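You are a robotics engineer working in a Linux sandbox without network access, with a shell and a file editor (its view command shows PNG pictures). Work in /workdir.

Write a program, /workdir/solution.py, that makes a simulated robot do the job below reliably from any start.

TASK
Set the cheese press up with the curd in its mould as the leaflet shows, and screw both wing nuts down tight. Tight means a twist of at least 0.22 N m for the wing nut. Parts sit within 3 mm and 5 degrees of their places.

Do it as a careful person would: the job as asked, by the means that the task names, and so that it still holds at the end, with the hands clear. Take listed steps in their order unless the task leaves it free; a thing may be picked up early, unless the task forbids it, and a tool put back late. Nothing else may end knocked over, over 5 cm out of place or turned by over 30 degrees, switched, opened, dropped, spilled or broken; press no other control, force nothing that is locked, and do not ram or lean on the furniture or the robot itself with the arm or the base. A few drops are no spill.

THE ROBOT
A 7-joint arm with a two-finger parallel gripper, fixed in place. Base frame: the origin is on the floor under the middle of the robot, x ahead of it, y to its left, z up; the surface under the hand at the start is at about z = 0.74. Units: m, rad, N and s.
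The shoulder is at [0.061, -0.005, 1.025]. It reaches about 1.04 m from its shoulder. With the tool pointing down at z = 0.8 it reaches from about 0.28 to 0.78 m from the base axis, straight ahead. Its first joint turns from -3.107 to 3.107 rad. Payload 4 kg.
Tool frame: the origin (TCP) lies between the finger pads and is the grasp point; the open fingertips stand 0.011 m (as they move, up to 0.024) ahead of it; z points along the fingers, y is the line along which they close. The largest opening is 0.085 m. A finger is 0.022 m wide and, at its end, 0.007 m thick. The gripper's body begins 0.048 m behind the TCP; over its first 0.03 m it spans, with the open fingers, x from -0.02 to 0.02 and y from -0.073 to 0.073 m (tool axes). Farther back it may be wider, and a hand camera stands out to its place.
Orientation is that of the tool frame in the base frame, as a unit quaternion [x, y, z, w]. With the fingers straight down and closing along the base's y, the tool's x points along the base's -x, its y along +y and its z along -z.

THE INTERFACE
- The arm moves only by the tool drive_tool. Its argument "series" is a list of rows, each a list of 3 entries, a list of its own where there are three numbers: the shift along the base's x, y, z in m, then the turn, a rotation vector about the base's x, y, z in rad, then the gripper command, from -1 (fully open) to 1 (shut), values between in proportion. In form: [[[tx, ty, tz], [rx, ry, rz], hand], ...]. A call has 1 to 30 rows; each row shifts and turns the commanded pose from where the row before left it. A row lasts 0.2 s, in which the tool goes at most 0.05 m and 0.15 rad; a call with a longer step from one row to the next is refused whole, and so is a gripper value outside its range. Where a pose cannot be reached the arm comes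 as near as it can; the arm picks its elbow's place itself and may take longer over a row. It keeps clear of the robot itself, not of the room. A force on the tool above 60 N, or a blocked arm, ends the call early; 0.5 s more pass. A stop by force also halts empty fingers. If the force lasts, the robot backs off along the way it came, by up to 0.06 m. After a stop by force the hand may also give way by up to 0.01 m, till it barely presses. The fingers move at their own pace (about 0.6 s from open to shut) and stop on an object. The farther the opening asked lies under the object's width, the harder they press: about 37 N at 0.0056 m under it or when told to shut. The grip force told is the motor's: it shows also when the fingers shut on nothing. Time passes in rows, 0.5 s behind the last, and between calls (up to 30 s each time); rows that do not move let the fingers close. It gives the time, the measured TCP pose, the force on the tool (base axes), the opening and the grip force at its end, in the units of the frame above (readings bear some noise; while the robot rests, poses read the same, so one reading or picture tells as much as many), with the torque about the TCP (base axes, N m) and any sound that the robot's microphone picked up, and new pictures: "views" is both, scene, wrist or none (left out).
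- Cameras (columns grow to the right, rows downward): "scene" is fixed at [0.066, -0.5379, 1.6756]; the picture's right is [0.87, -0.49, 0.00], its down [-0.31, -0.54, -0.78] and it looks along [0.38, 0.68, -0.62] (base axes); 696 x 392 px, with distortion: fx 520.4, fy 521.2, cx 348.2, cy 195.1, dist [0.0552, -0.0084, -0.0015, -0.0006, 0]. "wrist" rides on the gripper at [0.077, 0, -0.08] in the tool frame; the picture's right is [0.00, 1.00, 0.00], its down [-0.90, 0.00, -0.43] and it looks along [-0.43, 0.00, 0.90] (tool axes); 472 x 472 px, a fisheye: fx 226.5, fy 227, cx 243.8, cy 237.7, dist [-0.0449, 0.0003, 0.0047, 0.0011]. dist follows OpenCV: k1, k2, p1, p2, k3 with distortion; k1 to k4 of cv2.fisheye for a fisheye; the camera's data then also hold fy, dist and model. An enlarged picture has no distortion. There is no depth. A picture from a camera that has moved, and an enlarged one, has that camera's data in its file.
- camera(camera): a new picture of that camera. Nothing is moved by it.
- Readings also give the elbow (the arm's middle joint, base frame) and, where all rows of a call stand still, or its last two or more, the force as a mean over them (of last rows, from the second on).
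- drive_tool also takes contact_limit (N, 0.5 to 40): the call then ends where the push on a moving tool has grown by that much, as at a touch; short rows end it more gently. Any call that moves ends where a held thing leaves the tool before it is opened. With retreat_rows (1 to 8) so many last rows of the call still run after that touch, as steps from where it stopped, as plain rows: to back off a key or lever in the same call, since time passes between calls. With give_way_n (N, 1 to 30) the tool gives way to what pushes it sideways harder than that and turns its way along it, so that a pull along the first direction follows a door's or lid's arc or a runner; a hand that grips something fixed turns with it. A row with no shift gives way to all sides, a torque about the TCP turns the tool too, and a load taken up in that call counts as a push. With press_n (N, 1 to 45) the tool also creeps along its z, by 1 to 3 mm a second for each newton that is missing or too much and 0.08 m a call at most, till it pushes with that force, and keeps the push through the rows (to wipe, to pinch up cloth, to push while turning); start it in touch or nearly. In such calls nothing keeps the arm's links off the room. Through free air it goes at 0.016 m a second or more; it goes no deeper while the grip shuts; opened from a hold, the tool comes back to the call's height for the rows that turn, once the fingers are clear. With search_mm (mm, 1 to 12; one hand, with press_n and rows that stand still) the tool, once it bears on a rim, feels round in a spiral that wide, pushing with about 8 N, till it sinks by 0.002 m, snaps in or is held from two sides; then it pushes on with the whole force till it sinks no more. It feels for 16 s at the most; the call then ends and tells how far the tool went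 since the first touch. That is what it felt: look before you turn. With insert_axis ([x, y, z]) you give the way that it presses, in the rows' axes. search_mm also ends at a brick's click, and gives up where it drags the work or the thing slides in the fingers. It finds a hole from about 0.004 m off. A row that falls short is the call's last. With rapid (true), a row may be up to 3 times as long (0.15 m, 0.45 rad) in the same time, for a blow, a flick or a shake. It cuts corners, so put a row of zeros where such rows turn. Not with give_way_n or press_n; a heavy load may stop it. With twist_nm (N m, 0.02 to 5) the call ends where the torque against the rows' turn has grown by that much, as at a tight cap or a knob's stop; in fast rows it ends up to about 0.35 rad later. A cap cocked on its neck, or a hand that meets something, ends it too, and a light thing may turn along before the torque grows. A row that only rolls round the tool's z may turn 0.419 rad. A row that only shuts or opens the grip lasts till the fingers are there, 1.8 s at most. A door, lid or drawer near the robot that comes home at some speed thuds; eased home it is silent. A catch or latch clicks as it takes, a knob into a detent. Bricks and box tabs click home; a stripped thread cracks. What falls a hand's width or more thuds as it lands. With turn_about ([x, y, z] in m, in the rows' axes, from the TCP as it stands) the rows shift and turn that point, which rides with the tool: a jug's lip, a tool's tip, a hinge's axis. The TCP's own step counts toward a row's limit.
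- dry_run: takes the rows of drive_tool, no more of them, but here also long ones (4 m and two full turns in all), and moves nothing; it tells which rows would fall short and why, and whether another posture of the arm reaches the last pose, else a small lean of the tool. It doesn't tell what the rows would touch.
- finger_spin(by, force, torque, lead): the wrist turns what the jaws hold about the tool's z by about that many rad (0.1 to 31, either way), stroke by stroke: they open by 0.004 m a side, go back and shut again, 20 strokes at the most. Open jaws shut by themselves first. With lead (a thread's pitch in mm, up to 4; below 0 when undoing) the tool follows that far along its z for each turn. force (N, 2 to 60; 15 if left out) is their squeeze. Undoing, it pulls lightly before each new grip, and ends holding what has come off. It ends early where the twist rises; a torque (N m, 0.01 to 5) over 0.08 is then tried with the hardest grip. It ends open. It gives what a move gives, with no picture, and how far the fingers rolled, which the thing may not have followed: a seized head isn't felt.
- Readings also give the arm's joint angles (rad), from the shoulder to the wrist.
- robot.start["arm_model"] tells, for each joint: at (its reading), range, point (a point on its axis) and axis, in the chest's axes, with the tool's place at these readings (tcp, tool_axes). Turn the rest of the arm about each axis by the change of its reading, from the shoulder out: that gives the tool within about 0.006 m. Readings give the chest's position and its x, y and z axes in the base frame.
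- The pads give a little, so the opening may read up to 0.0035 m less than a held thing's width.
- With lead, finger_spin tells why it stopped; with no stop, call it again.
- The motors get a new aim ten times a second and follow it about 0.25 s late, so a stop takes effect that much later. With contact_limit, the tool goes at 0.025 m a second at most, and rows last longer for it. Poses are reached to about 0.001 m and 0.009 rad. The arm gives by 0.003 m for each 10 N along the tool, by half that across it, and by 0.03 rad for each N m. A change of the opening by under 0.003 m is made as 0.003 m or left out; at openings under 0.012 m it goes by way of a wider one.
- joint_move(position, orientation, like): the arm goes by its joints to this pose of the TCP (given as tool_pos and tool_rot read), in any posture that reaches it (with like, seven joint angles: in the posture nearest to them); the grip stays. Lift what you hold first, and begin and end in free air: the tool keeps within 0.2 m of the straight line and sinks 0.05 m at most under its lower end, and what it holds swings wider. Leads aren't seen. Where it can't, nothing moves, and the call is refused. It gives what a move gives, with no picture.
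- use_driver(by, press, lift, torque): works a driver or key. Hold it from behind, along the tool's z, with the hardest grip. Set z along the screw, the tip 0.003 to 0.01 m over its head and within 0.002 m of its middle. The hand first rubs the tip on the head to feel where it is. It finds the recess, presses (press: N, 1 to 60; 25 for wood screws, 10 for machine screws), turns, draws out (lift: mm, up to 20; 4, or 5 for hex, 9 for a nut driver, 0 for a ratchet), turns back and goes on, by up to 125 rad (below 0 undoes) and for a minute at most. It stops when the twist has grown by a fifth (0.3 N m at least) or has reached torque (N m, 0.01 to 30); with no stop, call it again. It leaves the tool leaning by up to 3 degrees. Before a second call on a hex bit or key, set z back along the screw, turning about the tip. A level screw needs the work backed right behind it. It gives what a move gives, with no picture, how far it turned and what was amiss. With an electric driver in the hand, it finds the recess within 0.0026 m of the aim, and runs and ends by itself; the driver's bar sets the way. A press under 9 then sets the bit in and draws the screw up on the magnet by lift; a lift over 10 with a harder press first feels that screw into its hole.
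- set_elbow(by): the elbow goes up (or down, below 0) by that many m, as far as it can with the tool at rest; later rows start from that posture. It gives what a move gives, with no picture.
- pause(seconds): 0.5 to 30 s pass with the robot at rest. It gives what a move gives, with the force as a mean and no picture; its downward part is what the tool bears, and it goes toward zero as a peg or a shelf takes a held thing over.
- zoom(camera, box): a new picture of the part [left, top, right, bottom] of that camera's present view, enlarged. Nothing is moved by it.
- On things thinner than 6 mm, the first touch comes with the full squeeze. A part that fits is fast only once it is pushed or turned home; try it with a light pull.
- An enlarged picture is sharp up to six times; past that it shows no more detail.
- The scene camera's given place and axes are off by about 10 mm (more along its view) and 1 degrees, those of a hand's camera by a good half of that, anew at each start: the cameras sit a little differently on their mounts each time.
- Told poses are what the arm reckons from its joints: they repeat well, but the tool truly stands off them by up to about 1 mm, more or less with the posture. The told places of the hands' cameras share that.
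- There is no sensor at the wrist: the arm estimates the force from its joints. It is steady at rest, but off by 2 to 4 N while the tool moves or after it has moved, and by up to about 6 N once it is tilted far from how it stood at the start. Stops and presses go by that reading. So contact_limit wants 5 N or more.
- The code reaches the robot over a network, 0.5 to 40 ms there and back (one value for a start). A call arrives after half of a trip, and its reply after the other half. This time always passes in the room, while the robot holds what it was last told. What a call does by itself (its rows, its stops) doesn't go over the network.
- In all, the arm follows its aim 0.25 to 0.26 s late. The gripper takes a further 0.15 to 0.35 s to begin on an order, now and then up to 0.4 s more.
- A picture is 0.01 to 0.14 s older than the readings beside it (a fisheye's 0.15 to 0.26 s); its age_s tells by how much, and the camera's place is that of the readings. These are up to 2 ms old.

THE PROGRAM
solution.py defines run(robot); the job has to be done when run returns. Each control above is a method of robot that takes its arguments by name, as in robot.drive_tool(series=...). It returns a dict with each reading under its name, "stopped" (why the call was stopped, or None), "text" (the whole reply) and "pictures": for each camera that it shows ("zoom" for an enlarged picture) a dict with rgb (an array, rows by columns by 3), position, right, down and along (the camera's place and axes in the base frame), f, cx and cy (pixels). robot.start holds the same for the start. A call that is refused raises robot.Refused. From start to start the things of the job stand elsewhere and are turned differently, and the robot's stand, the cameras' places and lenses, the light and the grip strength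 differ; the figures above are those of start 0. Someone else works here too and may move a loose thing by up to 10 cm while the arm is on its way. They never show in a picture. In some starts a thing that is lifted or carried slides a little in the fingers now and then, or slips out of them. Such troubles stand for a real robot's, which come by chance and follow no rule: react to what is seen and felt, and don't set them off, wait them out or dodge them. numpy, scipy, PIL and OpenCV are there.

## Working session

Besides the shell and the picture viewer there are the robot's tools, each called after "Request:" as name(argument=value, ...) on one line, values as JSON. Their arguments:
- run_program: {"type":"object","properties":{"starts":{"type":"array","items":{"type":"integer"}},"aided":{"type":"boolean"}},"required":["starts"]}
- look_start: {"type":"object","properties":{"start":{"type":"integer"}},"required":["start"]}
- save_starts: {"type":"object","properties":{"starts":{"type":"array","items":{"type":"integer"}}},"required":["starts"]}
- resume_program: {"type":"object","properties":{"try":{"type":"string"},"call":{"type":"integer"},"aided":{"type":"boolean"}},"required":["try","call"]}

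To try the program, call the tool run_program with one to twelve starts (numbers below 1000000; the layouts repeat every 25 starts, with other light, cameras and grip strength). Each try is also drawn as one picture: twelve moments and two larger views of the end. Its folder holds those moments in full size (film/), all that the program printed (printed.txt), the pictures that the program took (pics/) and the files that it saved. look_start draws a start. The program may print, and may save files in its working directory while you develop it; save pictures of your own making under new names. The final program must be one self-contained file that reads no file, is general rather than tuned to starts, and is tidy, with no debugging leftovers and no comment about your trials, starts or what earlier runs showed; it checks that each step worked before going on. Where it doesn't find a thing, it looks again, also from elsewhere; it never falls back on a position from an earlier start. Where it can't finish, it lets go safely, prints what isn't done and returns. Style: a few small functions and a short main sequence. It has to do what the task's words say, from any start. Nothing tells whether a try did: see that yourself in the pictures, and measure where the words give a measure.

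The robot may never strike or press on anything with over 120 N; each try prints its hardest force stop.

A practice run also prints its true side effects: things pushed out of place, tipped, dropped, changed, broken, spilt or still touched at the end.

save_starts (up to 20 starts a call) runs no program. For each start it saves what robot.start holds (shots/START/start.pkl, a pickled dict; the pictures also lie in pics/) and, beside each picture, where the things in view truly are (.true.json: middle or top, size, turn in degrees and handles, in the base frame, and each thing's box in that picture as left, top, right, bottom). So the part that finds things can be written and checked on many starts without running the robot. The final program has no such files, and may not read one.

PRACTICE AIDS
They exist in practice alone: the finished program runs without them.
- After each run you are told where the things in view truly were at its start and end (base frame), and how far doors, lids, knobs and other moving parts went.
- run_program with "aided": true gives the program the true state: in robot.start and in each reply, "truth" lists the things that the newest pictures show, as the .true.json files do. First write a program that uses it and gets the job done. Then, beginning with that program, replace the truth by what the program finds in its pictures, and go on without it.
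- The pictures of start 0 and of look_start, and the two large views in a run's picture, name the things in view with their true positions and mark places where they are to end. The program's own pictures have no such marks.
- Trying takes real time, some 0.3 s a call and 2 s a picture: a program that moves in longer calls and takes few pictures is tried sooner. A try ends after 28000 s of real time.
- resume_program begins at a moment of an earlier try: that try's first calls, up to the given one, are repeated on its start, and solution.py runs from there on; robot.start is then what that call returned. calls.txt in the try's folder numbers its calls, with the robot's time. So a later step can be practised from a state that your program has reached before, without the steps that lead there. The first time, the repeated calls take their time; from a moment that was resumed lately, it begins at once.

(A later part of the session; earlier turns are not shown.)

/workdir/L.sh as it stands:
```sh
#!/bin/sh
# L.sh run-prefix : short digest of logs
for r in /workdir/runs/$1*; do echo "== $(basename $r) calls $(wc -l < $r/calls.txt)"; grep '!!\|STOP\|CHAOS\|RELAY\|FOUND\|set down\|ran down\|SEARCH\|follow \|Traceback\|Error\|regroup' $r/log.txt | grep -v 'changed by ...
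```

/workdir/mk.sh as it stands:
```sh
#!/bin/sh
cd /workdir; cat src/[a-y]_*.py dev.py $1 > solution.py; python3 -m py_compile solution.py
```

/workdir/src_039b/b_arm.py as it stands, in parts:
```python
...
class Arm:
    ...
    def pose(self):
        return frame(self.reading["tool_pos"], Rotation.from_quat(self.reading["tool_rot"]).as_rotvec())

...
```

View /workdir/pics/m.png

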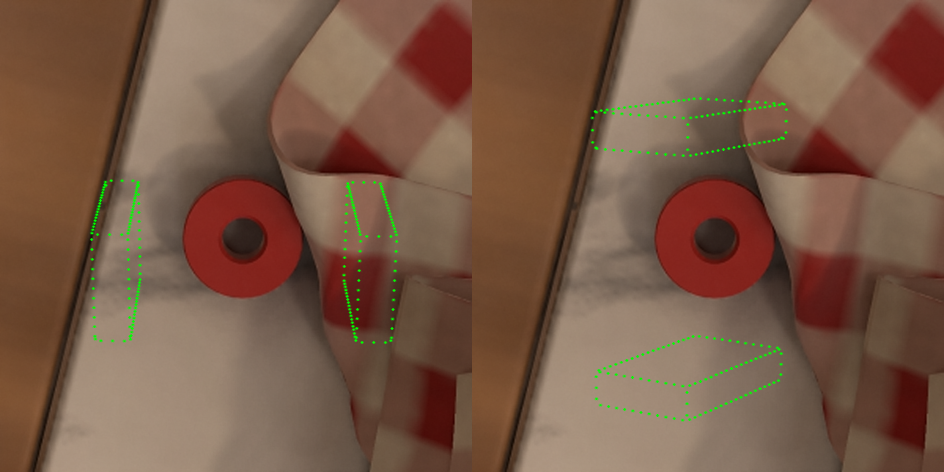

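```bash
cd /workdir && ./mk.sh && cp -r src src_043
```

```text
(no output)
```

Request:
run_program(starts=[75,76,77,103,79,80,81,82,83,84,85,86], aided=true)

```text
start 75: the program ran to its end; ended at 1302 s after 596 calls; force stops 0; side effects: none; picture: runs/043_start75/film.png
truly, at the start (base frame, m): press base middle [0.631, 0.327, 0.816], turned 69.0 degrees; whey dish middle [0.654, 0.563, 0.751], turned 24.0 degrees; cheese mould middle [0.531, 0.499, 0.77], turned 93.0 degrees; curd middle [0.53, 0.576, 0.759], turned 83.0 degrees; follower disc middle [0.663, 0.083, 0.758], turned -93.0 degrees; pusher block middle [0.747, 0.079, 0.758], turned 134.0 degrees; press bar middle [0.445, 0.359, 0.749], turned -131.0 degrees; thick washer middle [0.504, 0.23, 0.744], turned 14.0 degrees; thick washer middle [0.43, 0.23, 0.744], turned -140.0 degrees; wing nut middle [0.705, 0.149, 0.748], turned -6.0 degrees; wing nut middle [0.579, 0.175, 0.748], turned -180.0 degrees; tea towel middle [0.57, -0.107, 0.76], its own corners [[0.41, -0.119, 0.741], [0.56, -0.169, 0.741], [0.665, -0.022, 0.741], [0.613, -0.061, 0.768]], 20% lying open; blue mailer left inner wall middle [0.509, -0.303, 0.741], turned to -0.0 degrees (shut 90.0, open 0.0); fudge box middle [0.685, -0.295, 0.75], turned -2.0 degrees; blue mailer left wall top middle [0.509, -0.338, 0.741], turned to -0.0 degrees (shut 90.0, open 0.0); blue mailer left outer wall middle [0.509, -0.374, 0.741], turned to -0.0 degrees (shut 90.0, open 0.0)
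truly, at the end (base frame, m): press base middle [0.629, 0.326, 0.816], turned 66.0 degrees; whey dish middle [0.63, 0.327, 0.773], turned -90.0 degrees; cheese mould middle [0.63, 0.327, 0.799], turned 82.0 degrees; follower disc middle [0.63, 0.326, 0.825], turned -27.0 degrees; pusher block middle [0.63, 0.327, 0.837], turned -71.0 degrees; press bar middle [0.63, 0.325, 0.864], turned -114.0 degrees; thick washer middle [0.6, 0.259, 0.877], turned -7.0 degrees; thick washer middle [0.658, 0.391, 0.877], turned -176.0 degrees; wing nut middle [0.6, 0.26, 0.892], turned 168.0 degrees; wing nut middle [0.658, 0.392, 0.892], turned 25.0 degrees; cheese press leaflet middle [0.851, 0.341, 0.873], turned -91.0 degrees; curd board middle [0.433, 0.5, 0.744], turned 90.0 degrees
truly, parts that move: blue mailer left inner wall turns from 90 (shut) to 0 (open) degrees: -0 at the start, -0 to -0 on the way, -0 at the end; blue mailer left wall top turns from 90 (shut) to 0 (open) degrees: -0 at the start, -0 to -0 on the way, -0 at the end; blue mailer left outer wall turns from 90 (shut) to 0 (open) degrees: -0 at the start, -0 to -0 on the way, -0 at the end
the arm stopped: stopped in row 2: the force on the tool changed by as much as was asked; the commanded pose now lies on the row's line, as far along as the tool got; trying again
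The press is set up and both wing nuts are tight.
cpu 99

start 76: the program ran to its end; ended at 2174 s after 1001 calls; force stops 0; side effects: none; picture: runs/043_start76/film.png
truly, at the start (base frame, m): press base middle [0.637, 0.363, 0.816], turned 64.0 degrees; whey dish middle [0.66, 0.55, 0.751], turned -90.0 degrees; cheese mould middle [0.539, 0.526, 0.77], turned -83.0 degrees; curd middle [0.67, 0.656, 0.759], turned 80.0 degrees; follower disc middle [0.659, 0.133, 0.758], turned 127.0 degrees; pusher block middle [0.584, 0.18, 0.758], turned -98.0 degrees; press bar middle [0.432, 0.361, 0.749], turned -117.0 degrees; thick washer middle [0.496, 0.132, 0.744], turned -12.0 degrees; thick washer middle [0.384, 0.215, 0.744], turned -92.0 degrees; wing nut middle [0.473, 0.225, 0.748], turned 165.0 degrees; wing nut middle [0.427, 0.103, 0.748], turned -147.0 degrees
truly, at the end (base frame, m): press base middle [0.623, 0.36, 0.816], turned 69.0 degrees; whey dish middle [0.624, 0.36, 0.773], turned -171.0 degrees; cheese mould middle [0.624, 0.36, 0.799], turned -30.0 degrees; pusher block middle [0.624, 0.361, 0.837], turned -73.0 degrees; press bar middle [0.623, 0.359, 0.864], turned -111.0 degrees; thick washer middle [0.597, 0.292, 0.877], turned -19.0 degrees; thick washer middle [0.649, 0.427, 0.877], turned 7.0 degrees; wing nut middle [0.597, 0.293, 0.892], turned -175.0 degrees; wing nut middle [0.649, 0.427, 0.892], turned 155.0 degrees; cheese press leaflet middle [0.853, 0.371, 0.873], turned -90.0 degrees; curd board middle [0.433, 0.55, 0.744], turned 90.0 degrees
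truly, parts that move: blue mailer left inner wall turns from 90 (shut) to 0 (open) degrees: -0 at the start, -0 to -0 on the way, -0 at the end; blue mailer left outer wall turns from 90 (shut) to 0 (open) degrees: -0 at the start, -0 to -0 on the way, -0 at the end
the dish has left the fingers; trying again
the nut is not on the press; trying again
the nut has left the fingers; trying again
the nut has left the fingers; trying again
the nut has left the fingers; trying again
the nut has left the fingers; trying again
the nut has left the fingers; trying again
the nut has left the fingers; trying again
the nut has left the fingers; trying again
the nut has left the fingers; trying again
the nut has left the fingers; trying again
the nut has left the fingers; trying again
the nut has left the fingers; trying again
Stopped: the same step failed again and again. Not done: nut.
cpu 1248

start 77: the program ran to its end; ended at 1655 s after 757 calls; force stops 0; side effects: none; picture: runs/043_start77/film.png
truly, at the start (base frame, m): press base middle [0.578, 0.336, 0.816], turned -172.0 degrees; whey dish middle [0.547, 0.526, 0.751], turned -21.0 degrees; cheese mould middle [0.543, 0.647, 0.77], turned -71.0 degrees; curd middle [0.367, 0.524, 0.764], turned 9.0 degrees; follower disc middle [0.435, 0.301, 0.758], turned 0.0 degrees; pusher block middle [0.454, 0.21, 0.758], turned 90.0 degrees; press bar middle [0.351, 0.32, 0.749], turned 75.0 degrees; thick washer middle [0.427, 0.387, 0.744], turned 177.0 degrees; thick washer middle [0.597, 0.153, 0.744], turned 46.0 degrees; wing nut middle [0.597, 0.215, 0.748], turned -62.0 degrees; wing nut middle [0.679, 0.125, 0.748], turned -125.0 degrees; curd board middle [0.397, 0.476, 0.744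], turned 84.0 degrees
truly, at the end (base frame, m): press base middle [0.578, 0.336, 0.816], turned -172.0 degrees; whey dish middle [0.578, 0.337, 0.773], turned -44.0 degrees; cheese mould middle [0.579, 0.337, 0.799], turned -16.0 degrees; follower disc middle [0.579, 0.336, 0.825], turned 5.0 degrees; pusher block middle [0.579, 0.336, 0.837], turned -50.0 degrees; press bar middle [0.579, 0.337, 0.864], turned 8.0 degrees; thick washer middle [0.506, 0.327, 0.877], turned 169.0 degrees; thick washer middle [0.649, 0.346, 0.877], turned -6.0 degrees; wing nut middle [0.507, 0.326, 0.892], turned -167.0 degrees; wing nut middle [0.649, 0.346, 0.892], turned 39.0 degrees; cheese press leaflet middle [0.799, 0.407, 0.873], turned -91.0 degrees; curd board middle [0.397, 0.476, 0.744], turned 84.0 degrees
the mould has left the fingers; trying again
the pusher has left the fingers; trying again
The press is set up and both wing nuts are tight.
cpu 321

start 103: the program ran to its end; ended at 1168 s after 528 calls; force stops 0; side effects: none; picture: runs/043_start103/film.png
truly, at the start (base frame, m): press base middle [0.538, 0.273, 0.816], turned -95.0 degrees; whey dish middle [0.722, 0.544, 0.751], turned 171.0 degrees; cheese mould middle [0.527, 0.547, 0.77], turned 35.0 degrees; curd middle [0.408, 0.247, 0.759], turned -4.0 degrees; follower disc middle [0.602, 0.125, 0.758], turned -12.0 degrees; pusher block middle [0.498, 0.098, 0.758], turned -154.0 degrees; press bar middle [0.347, 0.247, 0.749], turned 92.0 degrees; thick washer middle [0.654, 0.195, 0.744], turned -173.0 degrees; thick washer middle [0.446, 0.024, 0.744], turned 180.0 degrees; wing nut middle [0.414, 0.16, 0.748], turned -100.0 degrees; wing nut middle [0.542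, 0.03, 0.748], turned -133.0 degrees; curd board middle [0.383, 0.45, 0.744], turned 90.0 degrees; cheese press leaflet middle [0.786, 0.24, 0.873], turned -90.0 degrees
truly, at the end (base frame, m): press base middle [0.538, 0.273, 0.816], turned -95.0 degrees; whey dish middle [0.538, 0.274, 0.773], turned 107.0 degrees; cheese mould middle [0.538, 0.274, 0.799], turned 62.0 degrees; follower disc middle [0.538, 0.273, 0.825], turned -1.0 degrees; pusher block middle [0.538, 0.273, 0.837], turned 112.0 degrees; press bar middle [0.538, 0.273, 0.864], turned -95.0 degrees; thick washer middle [0.532, 0.201, 0.877], turned -103.0 degrees; thick washer middle [0.543, 0.344, 0.877], turned 160.0 degrees; wing nut middle [0.532, 0.201, 0.892], turned -176.0 degrees; wing nut middle [0.544, 0.344, 0.892], turned -164.0 degrees; cheese press leaflet middle [0.786, 0.24, 0.873], turned -90.0 degrees; curd board middle [0.383, 0.45, 0.744], turned 90.0 degrees
truly, parts that move: blue mailer left outer wall turns from 90 (shut) to 0 (open) degrees: -0 at the start, -0 to -0 on the way, -0 at the end
The press is set up and both wing nuts are tight.
cpu 92

start 79: the program ran to its end; ended at 1226 s after 555 calls; force stops 0; side effects: none; picture: runs/043_start79/film.png
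truly, at the start (base frame, m): press base middle [0.579, 0.312, 0.816], turned -69.0 degrees; whey dish middle [0.632, 0.601, 0.751], turned -8.0 degrees; cheese mould middle [0.544, 0.476, 0.77], turned 163.0 degrees; curd middle [0.474, 0.595, 0.759], turned 136.0 degrees; follower disc middle [0.689, 0.074, 0.758], turned -88.0 degrees; pusher block middle [0.711, 0.341, 0.758], turned 78.0 degrees; press bar middle [0.442, 0.281, 0.749], turned 98.0 degrees; thick washer middle [0.574, 0.1, 0.744], turned 103.0 degrees; thick washer middle [0.391, 0.151, 0.744], turned -32.0 degrees; wing nut middle [0.504, 0.132, 0.748], turned -24.0 degrees; wing nut middle [0.403, 0.076, 0.748], turned -104.0 degrees; curd board middle [0.433, 0.5, 0.744], turned 90.0 degrees
truly, at the end (base frame, m): press base middle [0.579, 0.312, 0.816], turned -69.0 degrees; whey dish middle [0.579, 0.313, 0.773], turned -33.0 degrees; cheese mould middle [0.58, 0.313, 0.799], turned -116.0 degrees; follower disc middle [0.58, 0.312, 0.825], turned 172.0 degrees; pusher block middle [0.579, 0.312, 0.837], turned -5.0 degrees; press bar middle [0.58, 0.312, 0.864], turned -69.0 degrees; thick washer middle [0.605, 0.246, 0.877], turned -70.0 degrees; thick washer middle [0.553, 0.379, 0.877], turned 155.0 degrees; wing nut middle [0.605, 0.245, 0.892], turned -179.0 degrees; wing nut middle [0.553, 0.379, 0.892], turned -159.0 degrees; curd board middle [0.433, 0.5, 0.744], turned 90.0 degrees; cheese press leaflet middle [0.847, 0.33, 0.873], turned -90.0 degrees
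truly, parts that move: blue mailer left inner wall turns from 90 (shut) to 0 (open) degrees: -0 at the start, -0 to -0 on the way, -0 at the end
The press is set up and both wing nuts are tight.
cpu 94

start 80: the program ran to its end; ended at 1310 s after 642 calls; force stops 0; side effects: none; picture: runs/043_start80/film.png
truly, at the start (base frame, m): press base middle [0.552, 0.416, 0.816], turned -86.0 degrees; whey dish middle [0.594, 0.608, 0.751], turned -101.0 degrees; cheese mould middle [0.48, 0.621, 0.77], turned 95.0 degrees; curd middle [0.402, 0.345, 0.759], turned 0.0 degrees; follower disc middle [0.636, 0.208, 0.758], turned -91.0 degrees; pusher block middle [0.446, 0.181, 0.758], turned 60.0 degrees; press bar middle [0.47, 0.261, 0.749], turned -173.0 degrees; thick washer middle [0.419, 0.474, 0.744], turned -128.0 degrees; thick washer middle [0.609, 0.281, 0.744], turned 127.0 degrees; wing nut middle [0.368, 0.181, 0.748], turned 87.0 degrees; wing nut middle [0.406, 0.124, 0.748], turned 167.0 degrees; curd board middle [0.383, 0.6, 0.744], turned 90.0 degrees
truly, at the end (base frame, m): press base middle [0.553, 0.416, 0.816], turned -87.0 degrees; whey dish middle [0.553, 0.417, 0.773], turned -161.0 degrees; cheese mould middle [0.554, 0.416, 0.799], turned 146.0 degrees; follower disc middle [0.554, 0.415, 0.825], turned -43.0 degrees; pusher block middle [0.553, 0.416, 0.837], turned 139.0 degrees; press bar middle [0.554, 0.415, 0.864], turned -87.0 degrees; thick washer middle [0.55, 0.487, 0.877], turned 147.0 degrees; thick washer middle [0.557, 0.343, 0.877], turned 130.0 degrees; wing nut middle [0.557, 0.344, 0.892], turned -167.0 degrees; wing nut middle [0.549, 0.488, 0.892], turned 49.0 degrees; cheese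 press leaflet middle [0.797, 0.43, 0.873], turned -90.0 degrees; curd board middle [0.383, 0.6, 0.744], turned 90.0 degrees
truly, parts that move: blue mailer left inner wall turns from 90 (shut) to 0 (open) degrees: -0 at the start, -0 to -0 on the way, -0 at the end; blue mailer left front ear turns from 90 (shut) to 0 (open) degrees: -0 at the start, -0 to -0 on the way, -0 at the end; blue mailer left outer wall turns from 90 (shut) to 0 (open) degrees: -0 at the start, -0 to -0 on the way, -0 at the end
the washer has left the fingers; trying again
the washer has left the fingers; trying again
the washer has left the fingers; trying again
The press is set up and both wing nuts are tight.
cpu 99

start 81: the program ran to its end; ended at 1506 s after 682 calls; force stops 0; side effects: none; picture: runs/043_start81/film.png
truly, at the start (base frame, m): press base middle [0.558, 0.382, 0.816], turned 107.0 degrees; whey dish middle [0.606, 0.604, 0.751], turned 100.0 degrees; cheese mould middle [0.48, 0.562, 0.77], turned -99.0 degrees; curd middle [0.348, 0.541, 0.767], turned -94.0 degrees; follower disc middle [0.618, 0.197, 0.758], turned 86.0 degrees; pusher block middle [0.415, 0.138, 0.758], turned -146.0 degrees; press bar middle [0.413, 0.384, 0.749], turned 89.0 degrees; thick washer middle [0.519, 0.142, 0.744], turned -60.0 degrees; thick washer middle [0.758, 0.125, 0.744], turned 75.0 degrees; wing nut middle [0.34, 0.175, 0.748], turned -93.0 degrees; wing nut middle [0.347, 0.233, 0.748], turned -9.0 degrees; tea towel middle [0.52, -0.057, 0.76], its own corners [[0.36, -0.069, 0.741], [0.51, -0.119, 0.741], [0.615, 0.028, 0.741], [0.563, -0.011, 0.768]], 20% lying open; blue mailer left inner wall middle [0.459, -0.253, 0.741],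 turned to -0.0 degrees (shut 90.0, open 0.0)
truly, at the end (base frame, m): press base middle [0.558, 0.383, 0.816], turned 107.0 degrees; whey dish middle [0.558, 0.384, 0.773], turned 68.0 degrees; cheese mould middle [0.558, 0.385, 0.799], turned -157.0 degrees; follower disc middle [0.557, 0.385, 0.825], turned -93.0 degrees; pusher block middle [0.557, 0.385, 0.837], turned -23.0 degrees; press bar middle [0.558, 0.384, 0.864], turned 107.0 degrees; thick washer middle [0.579, 0.314, 0.877], turned -44.0 degrees; thick washer middle [0.537, 0.452, 0.877], turned 121.0 degrees; wing nut middle [0.537, 0.451, 0.892], turned 45.0 degrees; wing nut middle [0.579, 0.314, 0.892], turned 172.0 degrees; curd board middle [0.383, 0.55, 0.744], turned 90.0 degrees; cheese press leaflet middle [0.797, 0.38, 0.873], turned -90.0 degrees
truly, parts that move: blue mailer left inner wall turns from 90 (shut) to 0 (open) degrees: -0 at the start, -0 to -0 on the way, -0 at the end
the dish has left the fingers; trying again
the dish has left the fingers; trying again
the follower has left the fingers; trying again
The press is set up and both wing nuts are tight.
cpu 335

start 82: the program ran to its end; ended at 1330 s after 611 calls; force stops 0; side effects: none; picture: runs/043_start82/film.png
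truly, at the start (base frame, m): press base middle [0.585, 0.269, 0.816], turned -87.0 degrees; whey dish middle [0.595, 0.48, 0.751], turned -101.0 degrees; cheese mould middle [0.455, 0.545, 0.77], turned -12.0 degrees; curd middle [0.439, 0.459, 0.764], turned 48.0 degrees; follower disc middle [0.608, 0.076, 0.758], turned -169.0 degrees; pusher block middle [0.632, -0.007, 0.758], turned -140.0 degrees; press bar middle [0.398, 0.298, 0.749], turned -61.0 degrees; thick washer middle [0.433, 0.094, 0.744], turned -145.0 degrees; thick washer middle [0.454, 0.036, 0.744], turned -26.0 degrees; wing nut middle [0.495, 0.121, 0.748], turned -165.0 degrees; wing nut middle [0.535, 0.044, 0.748], turned -70.0 degrees; curd board middle [0.383, 0.45, 0.744], turned 90.0 degrees
truly, at the end (base frame, m): press base middle [0.585, 0.268, 0.816], turned -88.0 degrees; whey dish middle [0.586, 0.268, 0.773], turned -158.0 degrees; cheese mould middle [0.586, 0.268, 0.799], turned 25.0 degrees; follower disc middle [0.585, 0.269, 0.825], turned -77.0 degrees; pusher block middle [0.584, 0.269, 0.837], turned 132.0 degrees; press bar middle [0.585, 0.269, 0.864], turned -88.0 degrees; thick washer middle [0.587, 0.196, 0.877], turned 37.0 degrees; thick washer middle [0.583, 0.34, 0.877], turned -38.0 degrees; wing nut middle [0.582, 0.34, 0.892], turned -159.0 degrees; wing nut middle [0.588, 0.196, 0.892], turned -180.0 degrees; cheese press leaflet middle [0.789, 0.268, 0.873], turned -89.0 degrees; curd board middle [0.383, 0.45, 0.744], turned 90.0 degrees
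truly, parts that move: blue mailer left inner wall turns from 90 (shut) to 0 (open) degrees: -0 at the start, -0 to -0 on the way, -0 at the end; blue mailer left wall top turns from 90 (shut) to 0 (open) degrees: -0 at the start, -0 to -0 on the way, -0 at the end
the nut has left the fingers; trying again
The press is set up and both wing nuts are tight.
cpu 189

start 83: the program ran to its end; ended at 1183 s after 559 calls; force stops 0; side effects: none; picture: runs/043_start83/film.png
truly, at the start (base frame, m): press base middle [0.629, 0.418, 0.816], turned -90.0 degrees; whey dish middle [0.662, 0.644, 0.751], turned -176.0 degrees; cheese mould middle [0.479, 0.49, 0.77], turned -66.0 degrees; curd middle [0.469, 0.589, 0.767], turned -167.0 degrees; follower disc middle [0.647, 0.252, 0.758], turned -131.0 degrees; pusher block middle [0.488, 0.283, 0.758], turned -168.0 degrees; press bar middle [0.401, 0.429, 0.749], turned -88.0 degrees; thick washer middle [0.77, 0.165, 0.744], turned 17.0 degrees; thick washer middle [0.489, 0.342, 0.744], turned -102.0 degrees; wing nut middle [0.571, 0.263, 0.748], turned 83.0 degrees; wing nut middle [0.431, 0.223, 0.748], turned 9.0 degrees; curd board middle [0.446, 0.606, 0.744], turned 80.0 degrees
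truly, at the end (base frame, m): press base middle [0.629, 0.418, 0.816], turned -90.0 degrees; whey dish middle [0.628, 0.417, 0.773], turned 156.0 degrees; cheese mould middle [0.628, 0.417, 0.799], turned 7.0 degrees; follower disc middle [0.628, 0.417, 0.825], turned -87.0 degrees; pusher block middle [0.628, 0.416, 0.837], turned -139.0 degrees; press bar middle [0.629, 0.418, 0.864], turned -90.0 degrees; thick washer middle [0.629, 0.49, 0.877], turned 2.0 degrees; thick washer middle [0.628, 0.345, 0.877], turned -101.0 degrees; wing nut middle [0.628, 0.346, 0.892], turned 63.0 degrees; wing nut middle [0.629, 0.49, 0.892], turned 62.0 degrees; cheese press leaflet middle [0.847, 0.43, 0.873], turned -90.0 degrees; curd board middle [0.446, 0.606, 0.744], turned 80.0 degrees
truly, parts that move: blue mailer left inner wall turns from 90 (shut) to 0 (open) degrees: -0 at the start, -0 to -0 on the way, -0 at the end
the nut has left the fingers; trying again
The press is set up and both wing nuts are tight.
cpu 172

start 84: the program ran to its end; ended at 2091 s after 932 calls; force stops 0; side effects: none; picture: runs/043_start84/film.png
truly, at the start (base frame, m): press base middle [0.312, -0.576, 0.816], turned 180.0 degrees; whey dish middle [0.487, -0.667, 0.751], turned 179.0 degrees; cheese mould middle [0.399, -0.45, 0.77], turned 157.0 degrees; curd middle [0.468, -0.545, 0.759], turned -112.0 degrees; follower disc middle [0.251, -0.702, 0.758], turned 98.0 degrees; pusher block middle [0.319, -0.464, 0.758], turned 21.0 degrees; press bar middle [0.579, -0.478, 0.749], turned 94.0 degrees; thick washer middle [0.174, -0.577, 0.744], turned -161.0 degrees; thick washer middle [0.295, -0.405, 0.744], turned 2.0 degrees; wing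 nut middle [0.065, -0.481, 0.748], turned 145.0 degrees; wing nut middle [0.071, -0.384, 0.748], turned -19.0 degrees; tea towel middle [-0.107, -0.569, 0.76], its own corners [[-0.119, -0.41, 0.741], [-0.169, -0.56, 0.741], [-0.022, -0.665, 0.741], [-0.061, -0.613, 0.768]], 20% lying open
truly, at the end (base frame, m): press base middle [0.312, -0.576, 0.816], turned 180.0 degrees; whey dish middle [0.311, -0.576, 0.773], turned 136.0 degrees; cheese mould middle [0.311, -0.575, 0.799], turned 126.0 degrees; follower disc middle [0.312, -0.576, 0.825], turned -156.0 degrees; pusher block middle [0.312, -0.576, 0.837], turned -175.0 degrees; press bar middle [0.313, -0.577, 0.864], turned 179.0 degrees; thick washer middle [0.24, -0.576, 0.877], turned 48.0 degrees; thick washer middle [0.384, -0.577, 0.877], turned -1.0 degrees; wing nut middle [0.384, -0.577, 0.892], turned 62.0 degrees; wing nut middle [0.24, -0.576, 0.892], turned -94.0 degrees; cheese press leaflet middle [0.33, -0.847, 0.873], turned 180.0 degrees; curd board middle [0.5, -0.433, 0.744], turned 0.0 degrees; tea towel middle [-0.107, -0.569, 0.76], its own corners [[-0.119, -0.41, 0.741], [-0.169, -0.56, 0.741], [-0.022, -0.665, 0.741], [-0.061, -0.613, 0.768]], 20% lying open
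truly, parts that move: blue mailer left inner wall turns from 90 (shut) to 0 (open) degrees: -0 at the start, -0 to -0 on the way, -0 at the end; blue mailer left wall top turns from 90 (shut) to 0 (open) degrees: -0 at the start, -0 to -0 on the way, -0 at the end
the follower has left the fingers; trying again
the nut has left the fingers; trying again
the nut has left the fingers; trying again
the nut cannot be got at; trying again
the nut cannot be got at; trying again
the nut cannot be got at; trying again
the nut has left the fingers; trying again
the nut has left the fingers; trying again
The press is set up and both wing nuts are tight.
cpu 948

start 85: the program ran to its end; ended at 1169 s after 533 calls; force stops 0; side effects: none; picture: runs/043_start85/film.png
truly, at the start (base frame, m): press base middle [0.539, 0.271, 0.816], turned -91.0 degrees; whey dish middle [0.591, 0.49, 0.751], turned -98.0 degrees; cheese mould middle [0.476, 0.492, 0.77], turned -81.0 degrees; curd middle [0.338, 0.495, 0.763], turned 134.0 degrees; follower disc middle [0.59, 0.111, 0.758], turned 83.0 degrees; pusher block middle [0.625, 0.035, 0.758], turned -53.0 degrees; press bar middle [0.388, 0.258, 0.749], turned -90.0 degrees; thick washer middle [0.436, 0.361, 0.744], turned -17.0 degrees; thick washer middle [0.563, 0.022, 0.744], turned -10.0 degrees; wing nut middle [0.408, 0.052, 0.748], turned 88.0 degrees; wing nut middle [0.482, 0.111, 0.748], turned 65.0 degrees; tea towel middle [0.52, -0.157, 0.76], its own corners [[0.36, -0.169, 0.741], [0.51, -0.219, 0.741], [0.615, -0.072, 0.741], [0.563, -0.111, 0.768]], 20% lying open; blue mailer left inner wall middle [0.459, -0.353, 0.741], turned to -0.0 degrees (shut 90.0, open 0.0); fudge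 box middle [0.635, -0.345, 0.75], turned -2.0 degrees; blue mailer left wall top middle [0.459, -0.388, 0.741], turned to -0.0 degrees (shut 90.0, open 0.0); blue mailer left outer wall middle [0.459, -0.424, 0.741], turned to -0.0 degrees (shut 90.0, open 0.0)
truly, at the end (base frame, m): press base middle [0.539, 0.271, 0.816], turned -91.0 degrees; whey dish middle [0.539, 0.272, 0.773], turned -158.0 degrees; cheese mould middle [0.538, 0.272, 0.799], turned -142.0 degrees; follower disc middle [0.538, 0.272, 0.825], turned 157.0 degrees; pusher block middle [0.538, 0.273, 0.837], turned -70.0 degrees; press bar middle [0.539, 0.27, 0.864], turned 90.0 degrees; thick washer middle [0.54, 0.342, 0.877], turned -92.0 degrees; thick washer middle [0.539, 0.199, 0.877], turned -42.0 degrees; wing nut middle [0.54, 0.343, 0.892], turned -179.0 degrees; wing nut middle [0.538, 0.199, 0.892], turned -174.0 degrees; curd board middle [0.383, 0.45, 0.744], turned 90.0 degrees; cheese press leaflet middle [0.778, 0.207, 0.873], turned -87.0 degrees
truly, parts that move: blue mailer left inner wall turns from 90 (shut) to 0 (open) degrees: -0 at the start, -0 to -0 on the way, -0 at the end; blue mailer left wall top turns from 90 (shut) to 0 (open) degrees: -0 at the start, -0 to -0 on the way, -0 at the end; blue mailer left outer wall turns from 90 (shut) to 0 (open) degrees: -0 at the start, -0 to -0 on the way, -0 at the end
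The press is set up and both wing nuts are tight.
cpu 85

start 86: the program ran to its end; ended at 1173 s after 534 calls; force stops 0; side effects: none; picture: runs/043_start86/film.png
truly, at the start (base frame, m): press base middle [0.576, 0.364, 0.816], turned -18.0 degrees; whey dish middle [0.61, 0.615, 0.751], turned -41.0 degrees; cheese mould middle [0.457, 0.581, 0.77], turned -88.0 degrees; curd middle [0.396, 0.44, 0.765], turned 41.0 degrees; follower disc middle [0.604, 0.107, 0.758], turned 95.0 degrees; pusher block middle [0.537, 0.138, 0.758], turned 98.0 degrees; press bar middle [0.392, 0.274, 0.749], turned -98.0 degrees; thick washer middle [0.522, 0.5, 0.744], turned -40.0 degrees; thick washer middle [0.469, 0.188, 0.744], turned 156.0 degrees; wing nut middle [0.667, 0.183, 0.748], turned -87.0 degrees; wing nut middle [0.381, 0.121, 0.748], turned -124.0 degrees; tea towel middle [0.52, -0.057, 0.76], its own corners [[0.36, -0.069, 0.741], [0.51, -0.119, 0.741], [0.615, 0.028, 0.741], [0.563, -0.011, 0.768]], 20% lying open; fudge box middle [0.635, -0.245, 0.75], turned -2.0 degrees; blue mailer left inner wall middle [0.459, -0.253, 0.741], turned to -0.0 degrees (shut 90.0, open 0.0); blue mailer left wall top middle [0.459, -0.288, 0.741], turned to -0.0 degrees (shut 90.0, open 0.0); blue mailer left outer wall middle [0.459, -0.324, 0.741], turned to -0.0 degrees (shut 90.0, open 0.0)
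truly, at the end (base frame, m): press base middle [0.576, 0.364, 0.816], turned -18.0 degrees; whey dish middle [0.576, 0.363, 0.773], turned -75.0 degrees; cheese mould middle [0.578, 0.363, 0.799], turned 63.0 degrees; follower disc middle [0.577, 0.363, 0.825], turned 74.0 degrees; pusher block middle [0.576, 0.364, 0.837], turned -116.0 degrees; press bar middle [0.575, 0.364, 0.864], turned -18.0 degrees; thick washer middle [0.645, 0.341, 0.877], turned -105.0 degrees; thick washer middle [0.508, 0.387, 0.877], turned 47.0 degrees; wing nut middle [0.644, 0.342, 0.892], turned 23.0 degrees; wing nut middle [0.508, 0.387, 0.892], turned -175.0 degrees; curd board middle [0.366, 0.484, 0.744], turned 89.0 degrees; cheese press leaflet middle [0.797, 0.38, 0.873], turned -90.0 degrees
truly, parts that move: blue mailer left inner wall turns from 90 (shut) to 0 (open) degrees: -0 at the start, -0 to -0 on the way, -0 at the end; blue mailer left wall top turns from 90 (shut) to 0 (open) degrees: -0 at the start, -0 to -0 on the way, -0 at the end; blue mailer left outer wall turns from 90 (shut) to 0 (open) degrees: -0 at the start, -0 to -0 on the way, -0 at the end; blue mailer left back ear turns from 90 (shut) to 0 (open) degrees: 0 at the start, 0 to 0 on the way, 0 at the end
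The press is set up and both wing nuts are tight.
cpu 81
```

```bash
cd /workdir; W=200 ./L.sh 043 | grep -v "ran down True" | head -120
```

```text
== 043_start103 calls 528
126    STOP  row 1: the held thing left the tool[2.3, 1.2, 1.1] [-0.32, 0.19, 0.07]
421    STOP  row 2: the held thing left the tool[1.4, 0.6, 2.5] [-0.16, 0.19, -0.27]
== 043_start75 calls 596
329   RELAY [53.2 50.  74.9] up 0.0
351 set down
351   RELAY [44.5 36.  74.9] up 0.0
373 set down
482    STOP  row 2: the held thing left the tool[2.0, -0.1, 1.3] [0.21, 0.12, -0.08]
584    STOP  row 2: the held thing left the tool[-0.1, 0.8, -0.6] [0.14, -0.02, 0.01]
587    STOP  row 2: the held thing left the tool[-0.2, 1.4, 0.5] [-0.06, -0.06, -0.12]
589    STOP  row 5: the held thing left the tool[1.4, -1.1, 0.4] [0.11, -0.05, -0.02]
== 043_start76 calls 1001
 75    STOP  row 22: the held thing left the tool[-0.2, 1.7, 0.4] [-0.36, -0.02, -0.18]
 77 !! check_hold the dish has left the fingers -0.07  [([0.71, 0.471, 0.76], 16)]
 99 FOUND dish odd dish 0.65 fallen 0.77 (116 s) [710.5 468.1 752. ] err [ 0.8 -0.3  2.7] tilt 14/16
174    STOP  row 1: the held thing left the tool[0.4, 2.9, -0.6] [-0.38, 0.08, -0.68]
466    STOP  row 2: the held thing left the tool[0.0, 0.5, -0.6] [-0.09, -0.02, -0.12]
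468    STOP  row 2: the held thing left the tool[0.1, 0.0, -0.4] [-0.15, -0.18, -0.06]
565    STOP  row 2: the held thing left the tool[1.3, 1.3, -0.5] [-0.33, 0.18, -0.21]
568    STOP  row 2: the held thing left the tool[-0.7, 1.2, -0.5] [-0.17, -0.07, -0.31]
583 !! inspect the nut is not on the press -0.07  [([0.604, 0.296, 0.892], 0), ([0.677, 0.42, 0.892], 0)]
604 FOUND nut odd nut 0.00 fallen 0.64 (81 s) [679.5 420.2 880.5] err [ 1.8  0.1 -0. ] tilt 3/0
618    STOP  row 9: the held thing left the tool[-0.3, 0.7, 0.0] [-0.27, 0.05, -0.29]
620 !! check_hold the nut has left the fingers 0.03  [([0.604, 0.3, 0.892], 0), ([0.669, 0.428, 0.892], 0)]
642 FOUND nut odd nut 0.00 fallen 0.55 (89 s) [671.  429.  880.6] err [1.6 0.5 0.1] tilt 3/0
656    STOP  row 9: the held thing left the tool[-1.3, 1.1, 0.5] [-0.28, -0.12, -0.3]
658 !! check_hold the nut has left the fingers 0.13  [([0.604, 0.301, 0.892], 0), ([0.667, 0.43, 0.892], 0)]
680 FOUND nut odd nut 0.00 fallen 0.67 (88 s) [605.6 301.8 880.1] err [ 1.5  0.4 -0.4] tilt 2/0
694    STOP  row 5: the held thing left the tool[0.3, -0.1, 0.3] [-0.08, 0.05, -0.33]
696 !! check_hold the nut has left the fingers 0.06  [([0.595, 0.282, 0.892], 0), ([0.657, 0.412, 0.892], 0)]
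718 FOUND nut odd nut 0.00 fallen 0.60 (112 s) [657.9 412.4 881.1] err [ 1.1 -0.1  0.6] tilt 3/0
732    STOP  row 9: the held thing left the tool[-0.3, 0.9, -0.6] [-0.13, -0.16, -0.21]
734 !! check_hold the nut has left the fingers 0.28  [([0.595, 0.283, 0.892], 0), ([0.658, 0.412, 0.892], 0)]
756 FOUND nut odd nut 0.00 fallen 0.64 (92 s) [659.  413.2 880.4] err [ 0.8  0.9 -0.1] tilt 2/0
770    STOP  row 9: the held thing left the tool[0.8, 1.5, 0.3] [-0.34, 0.19, -0.29]
772 !! check_hold the nut has left the fingers 0.09  [([0.595, 0.284, 0.892], 0), ([0.655, 0.414, 0.892], 0)]
794 FOUND nut odd nut 0.00 fallen 0.59 (85 s) [656.4 415.  881.1] err [1.4 0.6 0.6] tilt 2/0
808    STOP  row 9: the held thing left the tool[0.9, 1.5, -0.8] [-0.32, 0.19, -0.28]
810 !! check_hold the nut has left the fingers 0.10  [([0.596, 0.286, 0.892], 0), ([0.656, 0.418, 0.892], 0)]
832 FOUND nut odd nut 0.00 fallen 0.64 (105 s) [656.8 418.2 880.6] err [ 0.6 -0.1  0.1] tilt 2/0
846    STOP  row 9: the held thing left the tool[0.4, 0.3, -1.2] [-0.14, 0.04, -0.21]
848 !! check_hold the nut has left the fingers 0.08  [([0.596, 0.287, 0.892], 0), ([0.653, 0.42, 0.892], 0)]
870 FOUND nut odd nut 0.00 fallen 0.52 (81 s) [654.5 420.2 881.5] err [ 1.3 -0.2  1. ] tilt 2/0
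884    STOP  row 9: the held thing left the tool[0.4, 1.8, 0.0] [-0.38, 0.09, -0.15]
886 !! check_hold the nut has left the fingers 0.11  [([0.597, 0.29, 0.892], 0), ([0.652, 0.423, 0.892], 0)]
908 FOUND nut odd nut 0.00 fallen 0.54 (87 s) [653.4 423.9 880.7] err [1.1 0.6 0.2] tilt 2/0
922    STOP  row 9: the held thing left the tool[0.3, 1.1, -2.4] [-0.15, 0.04, -0.27]
924 !! check_hold the nut has left the fingers 0.19  [([0.597, 0.291, 0.892], 0), ([0.65, 0.425, 0.892], 0)]
946 FOUND nut odd nut 0.00 fallen 0.58 (88 s) [651.9 425.6 880.4] err [ 1.7  0.2 -0.1] tilt 3/0
960    STOP  row 9: the held thing left the tool[0.1, 1.1, -3.7] [-0.18, -0.1, -0.27]
962 !! check_hold the nut has left the fingers 0.11  [([0.597, 0.292, 0.892], 0), ([0.651, 0.426, 0.892], 0)]
984 FOUND nut odd nut 0.00 fallen 0.58 (92 s) [651.5 426.5 881.1] err [0.5 0.  0.6] tilt 2/0
998    STOP  row 9: the held thing left the tool[-0.7, 0.3, -0.9] [-0.05, -0.02, -0.18]
1000 !! check_hold the nut has left the fingers 0.08  [([0.597, 0.293, 0.892], 0), ([0.649, 0.427, 0.892], 0)]
== 043_start77 calls 757
 95    STOP  row 28: the held thing left the tool[0.3, 0.7, -0.6] [0.02, 0.23, -0.17]
 97 !! check_hold the mould has left the fingers 0.11  [([0.504, 0.503, 0.77], 0)]
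119 FOUND mould usual mould 0.75 fallen 0.76 (84 s) [504.6 503.  739.3] err [ 0.5 -0.1 -0.7] tilt 0/0
245    STOP  row 6: the held thing left the tool[-0.5, 0.4, 0.7] [-0.06, -0.09, -0.05]
247 !! check_hold the pusher has left the fingers 0.12  [([0.444, 0.255, 0.76], 90)]
269 FOUND pusher odd pusher 0.32 fallen 0.76 (44 s) [445.  272.8 760.1] err [ 1.1 -0.2  0.1] tilt 90/90
269   RELAY [43.5 30.1 74. ] up 1.0
288 set down
310 FOUND pusher odd pusher 0.80 [423.2 306.1 776. ] err [0.3 0.1 0. ] tilt 180/180
310   RELAY [43.5 30.1 74. ] up 1.0
331 set down
354 FOUND pusher odd pusher 0.41 fallen 0.70 (42 s) [432.  314.1 760.8] err [ 0.5 -0.2  0.6] tilt 91/90
354   RELAY [43.5 30.1 74. ] up 1.0
374 set down
396 FOUND pusher usual pusher 0.80 [435.9 300.5 740.9] err [ 1.  -0.5  0.9] tilt 0/0
538   RELAY [54.7 52.6 74.9] up 0.0
559 set down
649    STOP  row 2: the held thing left the tool[-0.2, -0.8, 2.3] [0.16, 0.03, -0.2]
651    STOP  row 3: the held thing left the tool[1.0, -0.6, 2.1] [0.13, 0.23, -0.1]
748    STOP  row 2: the held thing left the tool[0.0, 0.3, 2.8] [0.07, 0.32, -0.02]
750    STOP  row 5: the held thing left the tool[1.3, -1.5, 0.1] [0.2, 0.28, -0.05]
== 043_start79 calls 555
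427    STOP  row 2: the held thing left the tool[-0.3, 0.1, 0.9] [-0.09, 0.09, 0.0]
434   RELAY [44.2 28.1 74.9] up 0.0
455 set down
== 043_start80 calls 642
309    STOP  row 22: the held thing left the tool[0.7, 1.4, -0.3] [-0.39, 0.28, 0.12]
311 !! check_hold the washer has left the fingers 0.03  [([0.419, 0.474, 0.744], 0), ([0.557, 0.344, 0.877], 0)]
333 FOUND washer usual washer 0.89 [398.4 455.1 740.2] err [-20.6 -18.9   0.2] tilt 0/0
350    STOP  row 25: the held thing left the tool[-0.5, 2.0, -0.5] [-0.43, 0.03, 0.0]
352 !! check_hold the washer has left the fingers 0.19  [([0.393, 0.427, 0.744], 0), ([0.557, 0.344, 0.877], 0)]
374 FOUND washer usual washer 0.88 [394.1 427.4 739.9] err [ 1.1  0.4 -0.1] tilt 0/0
390 !! check_hold the washer has left the fingers -0.02  [([0.433, 0.379, 0.744], 0), ([0.557, 0.344, 0.877], 0)]
412 FOUND washer usual washer 0.93 [433.8 379.3 739.9] err [ 0.8  0.3 -0.1] tilt 0/0
535    STOP  row 2: the held thing left the tool[1.0, 0.1, 0.2] [-0.14, 0.04, 0.13]
537    STOP  row 2: the held thing left the tool[0.4, 0.6, 0.2] [-0.1, 0.2, -0.12]
633    STOP  row 2: the held thing left the tool[-1.0, 1.7, 0.5] [-0.12, -0.07, 0.2]
635    STOP  row 5: the held thing left the tool[-0.7, 1.0, 0.9] [-0.3, -0.05, 0.0]
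== 043_start81 calls 682
 62    STOP  row 6: the held thing left the tool[-0.4, -0.2, -0.4] [0.15, -0.01, -0.29]
 64 !! check_hold the dish has left the fingers -0.03  [([0.603, 0.602, 0.751], 0)]
 86 FOUND dish usual dish 0.72 fallen 0.76 (113 s) [602.1 602.7 740.3] err [-0.8  0.7  0.3] tilt 0/0
101    STOP  row 8: the held thing left the tool[1.4, -0.5, -0.1] [0.3, 0.2, -0.15]
103 !! check_hold the dish has left the fingers -0.00  [([0.611, 0.603, 0.751], 0)]
125 FOUND dish usual dish 0.69 fallen 0.74 (112 s) [610.7 602.8 740.3] err [-0.3 -0.2  0.3] tilt 0/0
252    STOP  row 24: the held thing left the tool[1.2, -1.3, -0.3] [0.42, 0.14, -0.16]
254 !! check_hold the follower has left the fingers -0.03  [([0.621, 0.212, 0.758], 0)]
276 FOUND follower usual follower 0.82 [620.9 212.9 740.1] err [-0.1  1.   0.1] tilt 0/0
549    STOP  row 2: the held thing left the tool[1.9, -3.4, -0.4] [0.64, 0.21, -0.02]
551    STOP  row 4: the held thing left the tool[0.3, -2.0, 0.6] [0.59, 0.16, -0.02]
558   RELAY [47.9 56.4 74.9] up 0.0
579 set down
673    STOP  row 2: the held thing left the tool[0.3, -0.3, -0.2] [0.28, 0.08, 0.06]
675    STOP  row 5: the held thing left the tool[0.0, -1.5, -1.0] [0.63, 0.15, 0.02]
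== 043_start82 calls 611
124    STOP  row 1: the held thing left the tool[0.7, 1.7, 1.7] [-0.27, 0.19, 0.19]
346 !! check_hold the nut has left the fingers -0.03  [([0.558, 0.132, 0.748], 90), ([0.535, 0.044, 0.748], 90)]
368 FOUND nut usual nut 0.64 fallen 0.65 (89 s) [559.  120.7 748.7] err [-0.5  0.1  0.7] tilt 90/90
368   RELAY [39.8 29.8 74.9] up 0.0
390 set down
390   RELAY [60.8  7.6 74.9] up 0.0
411 set down
501    STOP  row 2: the held thing left the tool[-1.0, 0.3, -0.5] [0.07, -0.02, 0.12]
503    STOP  row 3: the held thing left the tool[-0.2, -0.2, 0.3] [0.1, -0.01, 0.18]
```

```bash
cd /workdir && cat > L.sh <<'E'
#!/bin/sh
# L.sh run-prefix : short digest of logs
for r in /workdir/runs/$1*; do echo "== $(basename $r) calls $(wc -l < $r/calls.txt)"; grep '!!\|STOP\|CHAOS\|RELAY\|FOUND\|ran down\|SEARCH\|follow \|Traceback\|Error\|regroup' $r/log.txt | grep -v 'changed by as much\|torque grew\|^ *[0-9] regroup\|it sank\|held thing left\|ran down True' | sed 's/drive_tool stopped in//; s/; the commanded pose[^[]*//; s/SEARCH.*/SEARCH/; s/ran down \(True\|False\).*/ran down \1/' | cut -c1-${W:-170}; done
E
./L.sh 043_start8[3-6]; awk '$1>=440 && $1<=625' runs/043_start76/log.txt | sed 's/drive_tool stopped in//; s/; the commanded pose[^[]*//' | cut -c1-190; echo; awk '$1>=575' runs/043_start75/log.txt | sed 's/drive_tool stopped in//; s/; the commanded pose[^[]*//' | cut -c1-190
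```

```text
== 043_start83 calls 559
345 !! check_hold the nut has left the fingers 0.04  [([0.562, 0.257, 0.752], 0), ([0.431, 0.223, 0.748], 90)]
367 FOUND nut odd nut 0.28 fallen 0.54 (90 s) [562.2 258.7 741. ] err [0.2 1.6 0.5] tilt 0/0
== 043_start84 calls 932
111    SEARCH
185 !! check_hold the follower has left the fingers 0.16  [([0.263, -0.69, 0.758], 0)]
207 FOUND follower usual follower 0.76 [ 262.1 -691.   740.2] err [-0.9 -1.   0.2] tilt 0/0
311    SEARCH
504 !! check_hold the nut has left the fingers 0.11  [([0.384, -0.577, 0.892], 0), ([0.134, -0.394, 0.748], 90)]
526 FOUND nut usual nut 0.66 fallen 0.66 (74 s) [ 137.4 -383.7  748.8] err [-0.5 -0.5  0.8] tilt 90/90
545 !! check_hold the nut has left the fingers 0.09  [([0.384, -0.577, 0.892], 0), ([0.119, -0.411, 0.747], 119)]
567 FOUND nut odd nut 0.45 fallen 0.56 (70 s) [ 125.4 -403.2  754.9] err [ 0.7 -0.3  2. ] tilt 121/119
567   RELAY [ 31.9 -46.4  74.9] up 0.0
571 !! take the nut cannot be got at 0.09  [([0.384, -0.577, 0.892], 0), ([0.119, -0.411, 0.747], 119)]
592 FOUND nut odd nut 0.44 fallen 0.58 (66 s) [ 124.8 -403.2  753.3] err [ 0.3 -0.5  0.6] tilt 120/119
592   RELAY [ 31.9 -46.4  74.9] up 0.0
596 !! take the nut cannot be got at 0.09  [([0.384, -0.577, 0.892], 0), ([0.119, -0.411, 0.747], 119)]
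617 FOUND nut odd nut 0.00 fallen 0.58 (86 s) [ 124.8 -402.8  752.4] err [ 0.3 -0.3 -0.2] tilt 119/119
617   RELAY [ 31.9 -46.4  74.9] up 0.0
621 !! take the nut cannot be got at 0.09  [([0.384, -0.577, 0.892], 0), ([0.119, -0.411, 0.747], 119)]
642 FOUND nut odd nut 0.43 fallen 0.56 (82 s) [ 125.3 -403.   754.6] err [ 0.7 -0.3  1.9] tilt 120/119
642   RELAY [ 31.9 -46.4  74.9] up 0.0
683 FOUND nut usual nut 0.64 fallen 0.64 (87 s) [ 318.2 -464.2  748.9] err [-0.  -0.2  0.9] tilt 90/90
702 !! check_hold the nut has left the fingers 0.10  [([0.384, -0.577, 0.892], 0), ([0.329, -0.445, 0.747], 119)]
724 FOUND nut odd nut 0.39 fallen 0.52 (88 s) [ 324.4 -453.1  754.4] err [ 0.3 -0.1  0.7] tilt 125/119
724   RELAY [ 40. -45.  74.] up 1.0
766 FOUND nut odd nut 0.41 fallen 0.57 (103 s) [ 399.8 -450.1  754.5] err [-0.6 -0.3  1.1] tilt 124/119
766   RELAY [ 31.9 -46.4  74.9] up 0.0
783 !! check_hold the nut has left the fingers 0.09  [([0.384, -0.577, 0.892], 0), ([0.363, -0.442, 0.748], 90)]
805 FOUND nut usual nut 0.62 fallen 0.62 (84 s) [ 371.4 -450.2  748.9] err [-0.1 -0.4  0.9] tilt 90/90
805   RELAY [ 31.9 -46.4  74.9] up 0.0
== 043_start85 calls 533
== 043_start86 calls 534
465    STOP  row 25: the torque grew by the amount asked[-1.7, 0.4, -0.7] [-0.13, 0.01, 0.16]
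466    STOP  row 2: the held thing left the tool[0.0, 0.5, -0.6] [-0.09, -0.02, -0.12]
467    STOP  row 16: the torque grew by the amount asked[1.5, 0.3, -0.8] [-0.1, 0.16, 0.51]
468    STOP  row 2: the held thing left the tool[0.1, 0.0, -0.4] [-0.15, -0.18, -0.06]
468   stroke 3.79 0.63 True
470   ran down True [([0.637, 0.362, 0.816], 63.0), ([0.605, 0.298, 0.9], -162.0), ([0.427, 0.103, 0.748], -147.0)]
475   seat 0.52 0.22 [1.5 0.2 1.3] err [ 1.7 -0.4  1.8] tilt 1/0 press err [ 1.2 -0.7  0. ] tilt 0/0
475 choose nut  err [0.9 0.6 0.7] tilt 90/90
475   plan nut price 1.04 take 24/106 w 41
480   sight nut 0.79 moved 0.9 err [ 1.1 -0.3  0.7] tilt 90/90
480   plan nut price 3.18 take 36/106 w 41
485   sight nut 0.73 moved 0.6 err [1.2 0.3 1. ] tilt 90/90
488    STOP  row 8: the force on the tool changed by as much as was asked[0.2, 1.9, 2.1] [-0.17, 0.01, -0.19]
489   felt -0.8
492   hold 0.68 slid [-0.3  0.1 -0.2] [-0.  -0.   0.2] err [0.6 0.7 1.2] tilt 90/90
492   took w 42.0 g 20.2 [ 0.4  0.9 -0.5  2.1  1.3  1.   0.2]
498   hold 0.69 slid [ 1.5 -0.   1.1] [-0.   0.4 -0.2] err [-0.2  1.2  0.1] tilt 0/0
498   line 0.78 [  0.1  -0.3 -33. ] [-0.1  0.2  0. ]
502   hold 0.78 slid [0.1 0.1 0.1] [ 0.   0.6 -0.1] err [0.4 0.6 0.8] tilt 1/0
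502   line 0.75 [  0.5   0.5 -12.5] [-0.8  0.2 -0. ]
506   put 53/61 [-0.2  1.3 -1.2  1.   0.2  1.   1.2]
511   seat 0.63 0.08 [-1.   1.3  0.6] err [-0.1  0.5  0.1] tilt 1/0 press err [ 0.2 -0.3  0. ] tilt 0/0
511 strokes [4.4 0.2 5. ] r 0.794
564    STOP  row 28: the torque grew by the amount asked[-2.5, 2.1, 0.2] [-0.43, 0.02, -0.08]
565    STOP  row 2: the held thing left the tool[1.3, 1.3, -0.5] [-0.33, 0.18, -0.21]
567    STOP  row 2: the torque grew by the amount asked[0.8, 2.5, -0.2] [-0.38, -0.13, 0.55]
568    STOP  row 2: the held thing left the tool[-0.7, 1.2, -0.5] [-0.17, -0.07, -0.31]
569   stroke 3.79 -0.27 False
573    STOP  row 5: the torque grew by the amount asked[1.6, 1.6, 0.5] [-0.18, -0.08, -0.01]
575    STOP  row 8: the torque grew by the amount asked[0.6, 2.2, 0.3] [-0.13, -0.1, 0.0]
576   stroke 3.52 2.99 True
578   ran down True [([0.637, 0.362, 0.816], 63.0), ([0.605, 0.298, 0.892], 178.0), ([0.67, 0.426, 0.9], -177.0)]
583 !! inspect the nut is not on the press -0.07  [([0.604, 0.296, 0.892], 0), ([0.677, 0.42, 0.892], 0)]
604 FOUND nut odd nut 0.00 fallen 0.64 (81 s) [679.5 420.2 880.5] err [ 1.8  0.1 -0. ] tilt 3/0
604 choose nut  err [ 1.8  0.1 -0. ] tilt 3/0
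604   plan nut price 0.64 take 19/20 w 41
608   sight  moved 2.0 err [0.9 0.1 1.2] tilt 2/0
608   plan nut price 0.38 take 17/21 w 41
612   sight  moved 0.1 err [0.9 0.1 1.2] tilt 1/0
617   hold 0.69 slid [ 0.3 -0.5  0.3] [-0.4 -0.9 -0.2] err [0.7 0.7 1.2] tilt 0/0
617   took w 42.0 g 20.9 [ 0.3  1.1 -0.7  0.7  0.5  1.2  0.2]
618    STOP  row 9: the held thing left the tool[-0.3, 0.7, 0.0] [-0.27, 0.05, -0.29]
620 !! check_hold the nut has left the fingers 0.03  [([0.604, 0.3, 0.892], 0), ([0.669, 0.428, 0.892], 0)]

583    STOP  row 18: the torque grew by the amount asked[1.6, 1.4, 1.0] [0.04, 0.18, 0.35]
584    STOP  row 2: the held thing left the tool[-0.1, 0.8, -0.6] [0.14, -0.02, 0.01]
586    STOP  row 3: the torque grew by the amount asked[1.6, -0.3, 0.0] [0.11, 0.01, 0.42]
587    STOP  row 2: the held thing left the tool[-0.2, 1.4, 0.5] [-0.06, -0.06, -0.12]
588    STOP  row 18: the torque grew by the amount asked[0.8, -0.5, 1.2] [-0.45, 0.03, 0.61]
589    STOP  row 5: the held thing left the tool[1.4, -1.1, 0.4] [0.11, -0.05, -0.02]
589   stroke 3.79 1.04 True
591   ran down True [([0.63, 0.326, 0.816], 68.0), ([0.603, 0.259, 0.892], 170.0), ([0.656, 0.393, 0.9], 69.0)]
596   seat 0.59 0.15 [ 1.  -1.6  1.8] err [0.5 0.3 2.3] tilt 1/0 press err [0.6 0.2 0. ] tilt 0/0
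```

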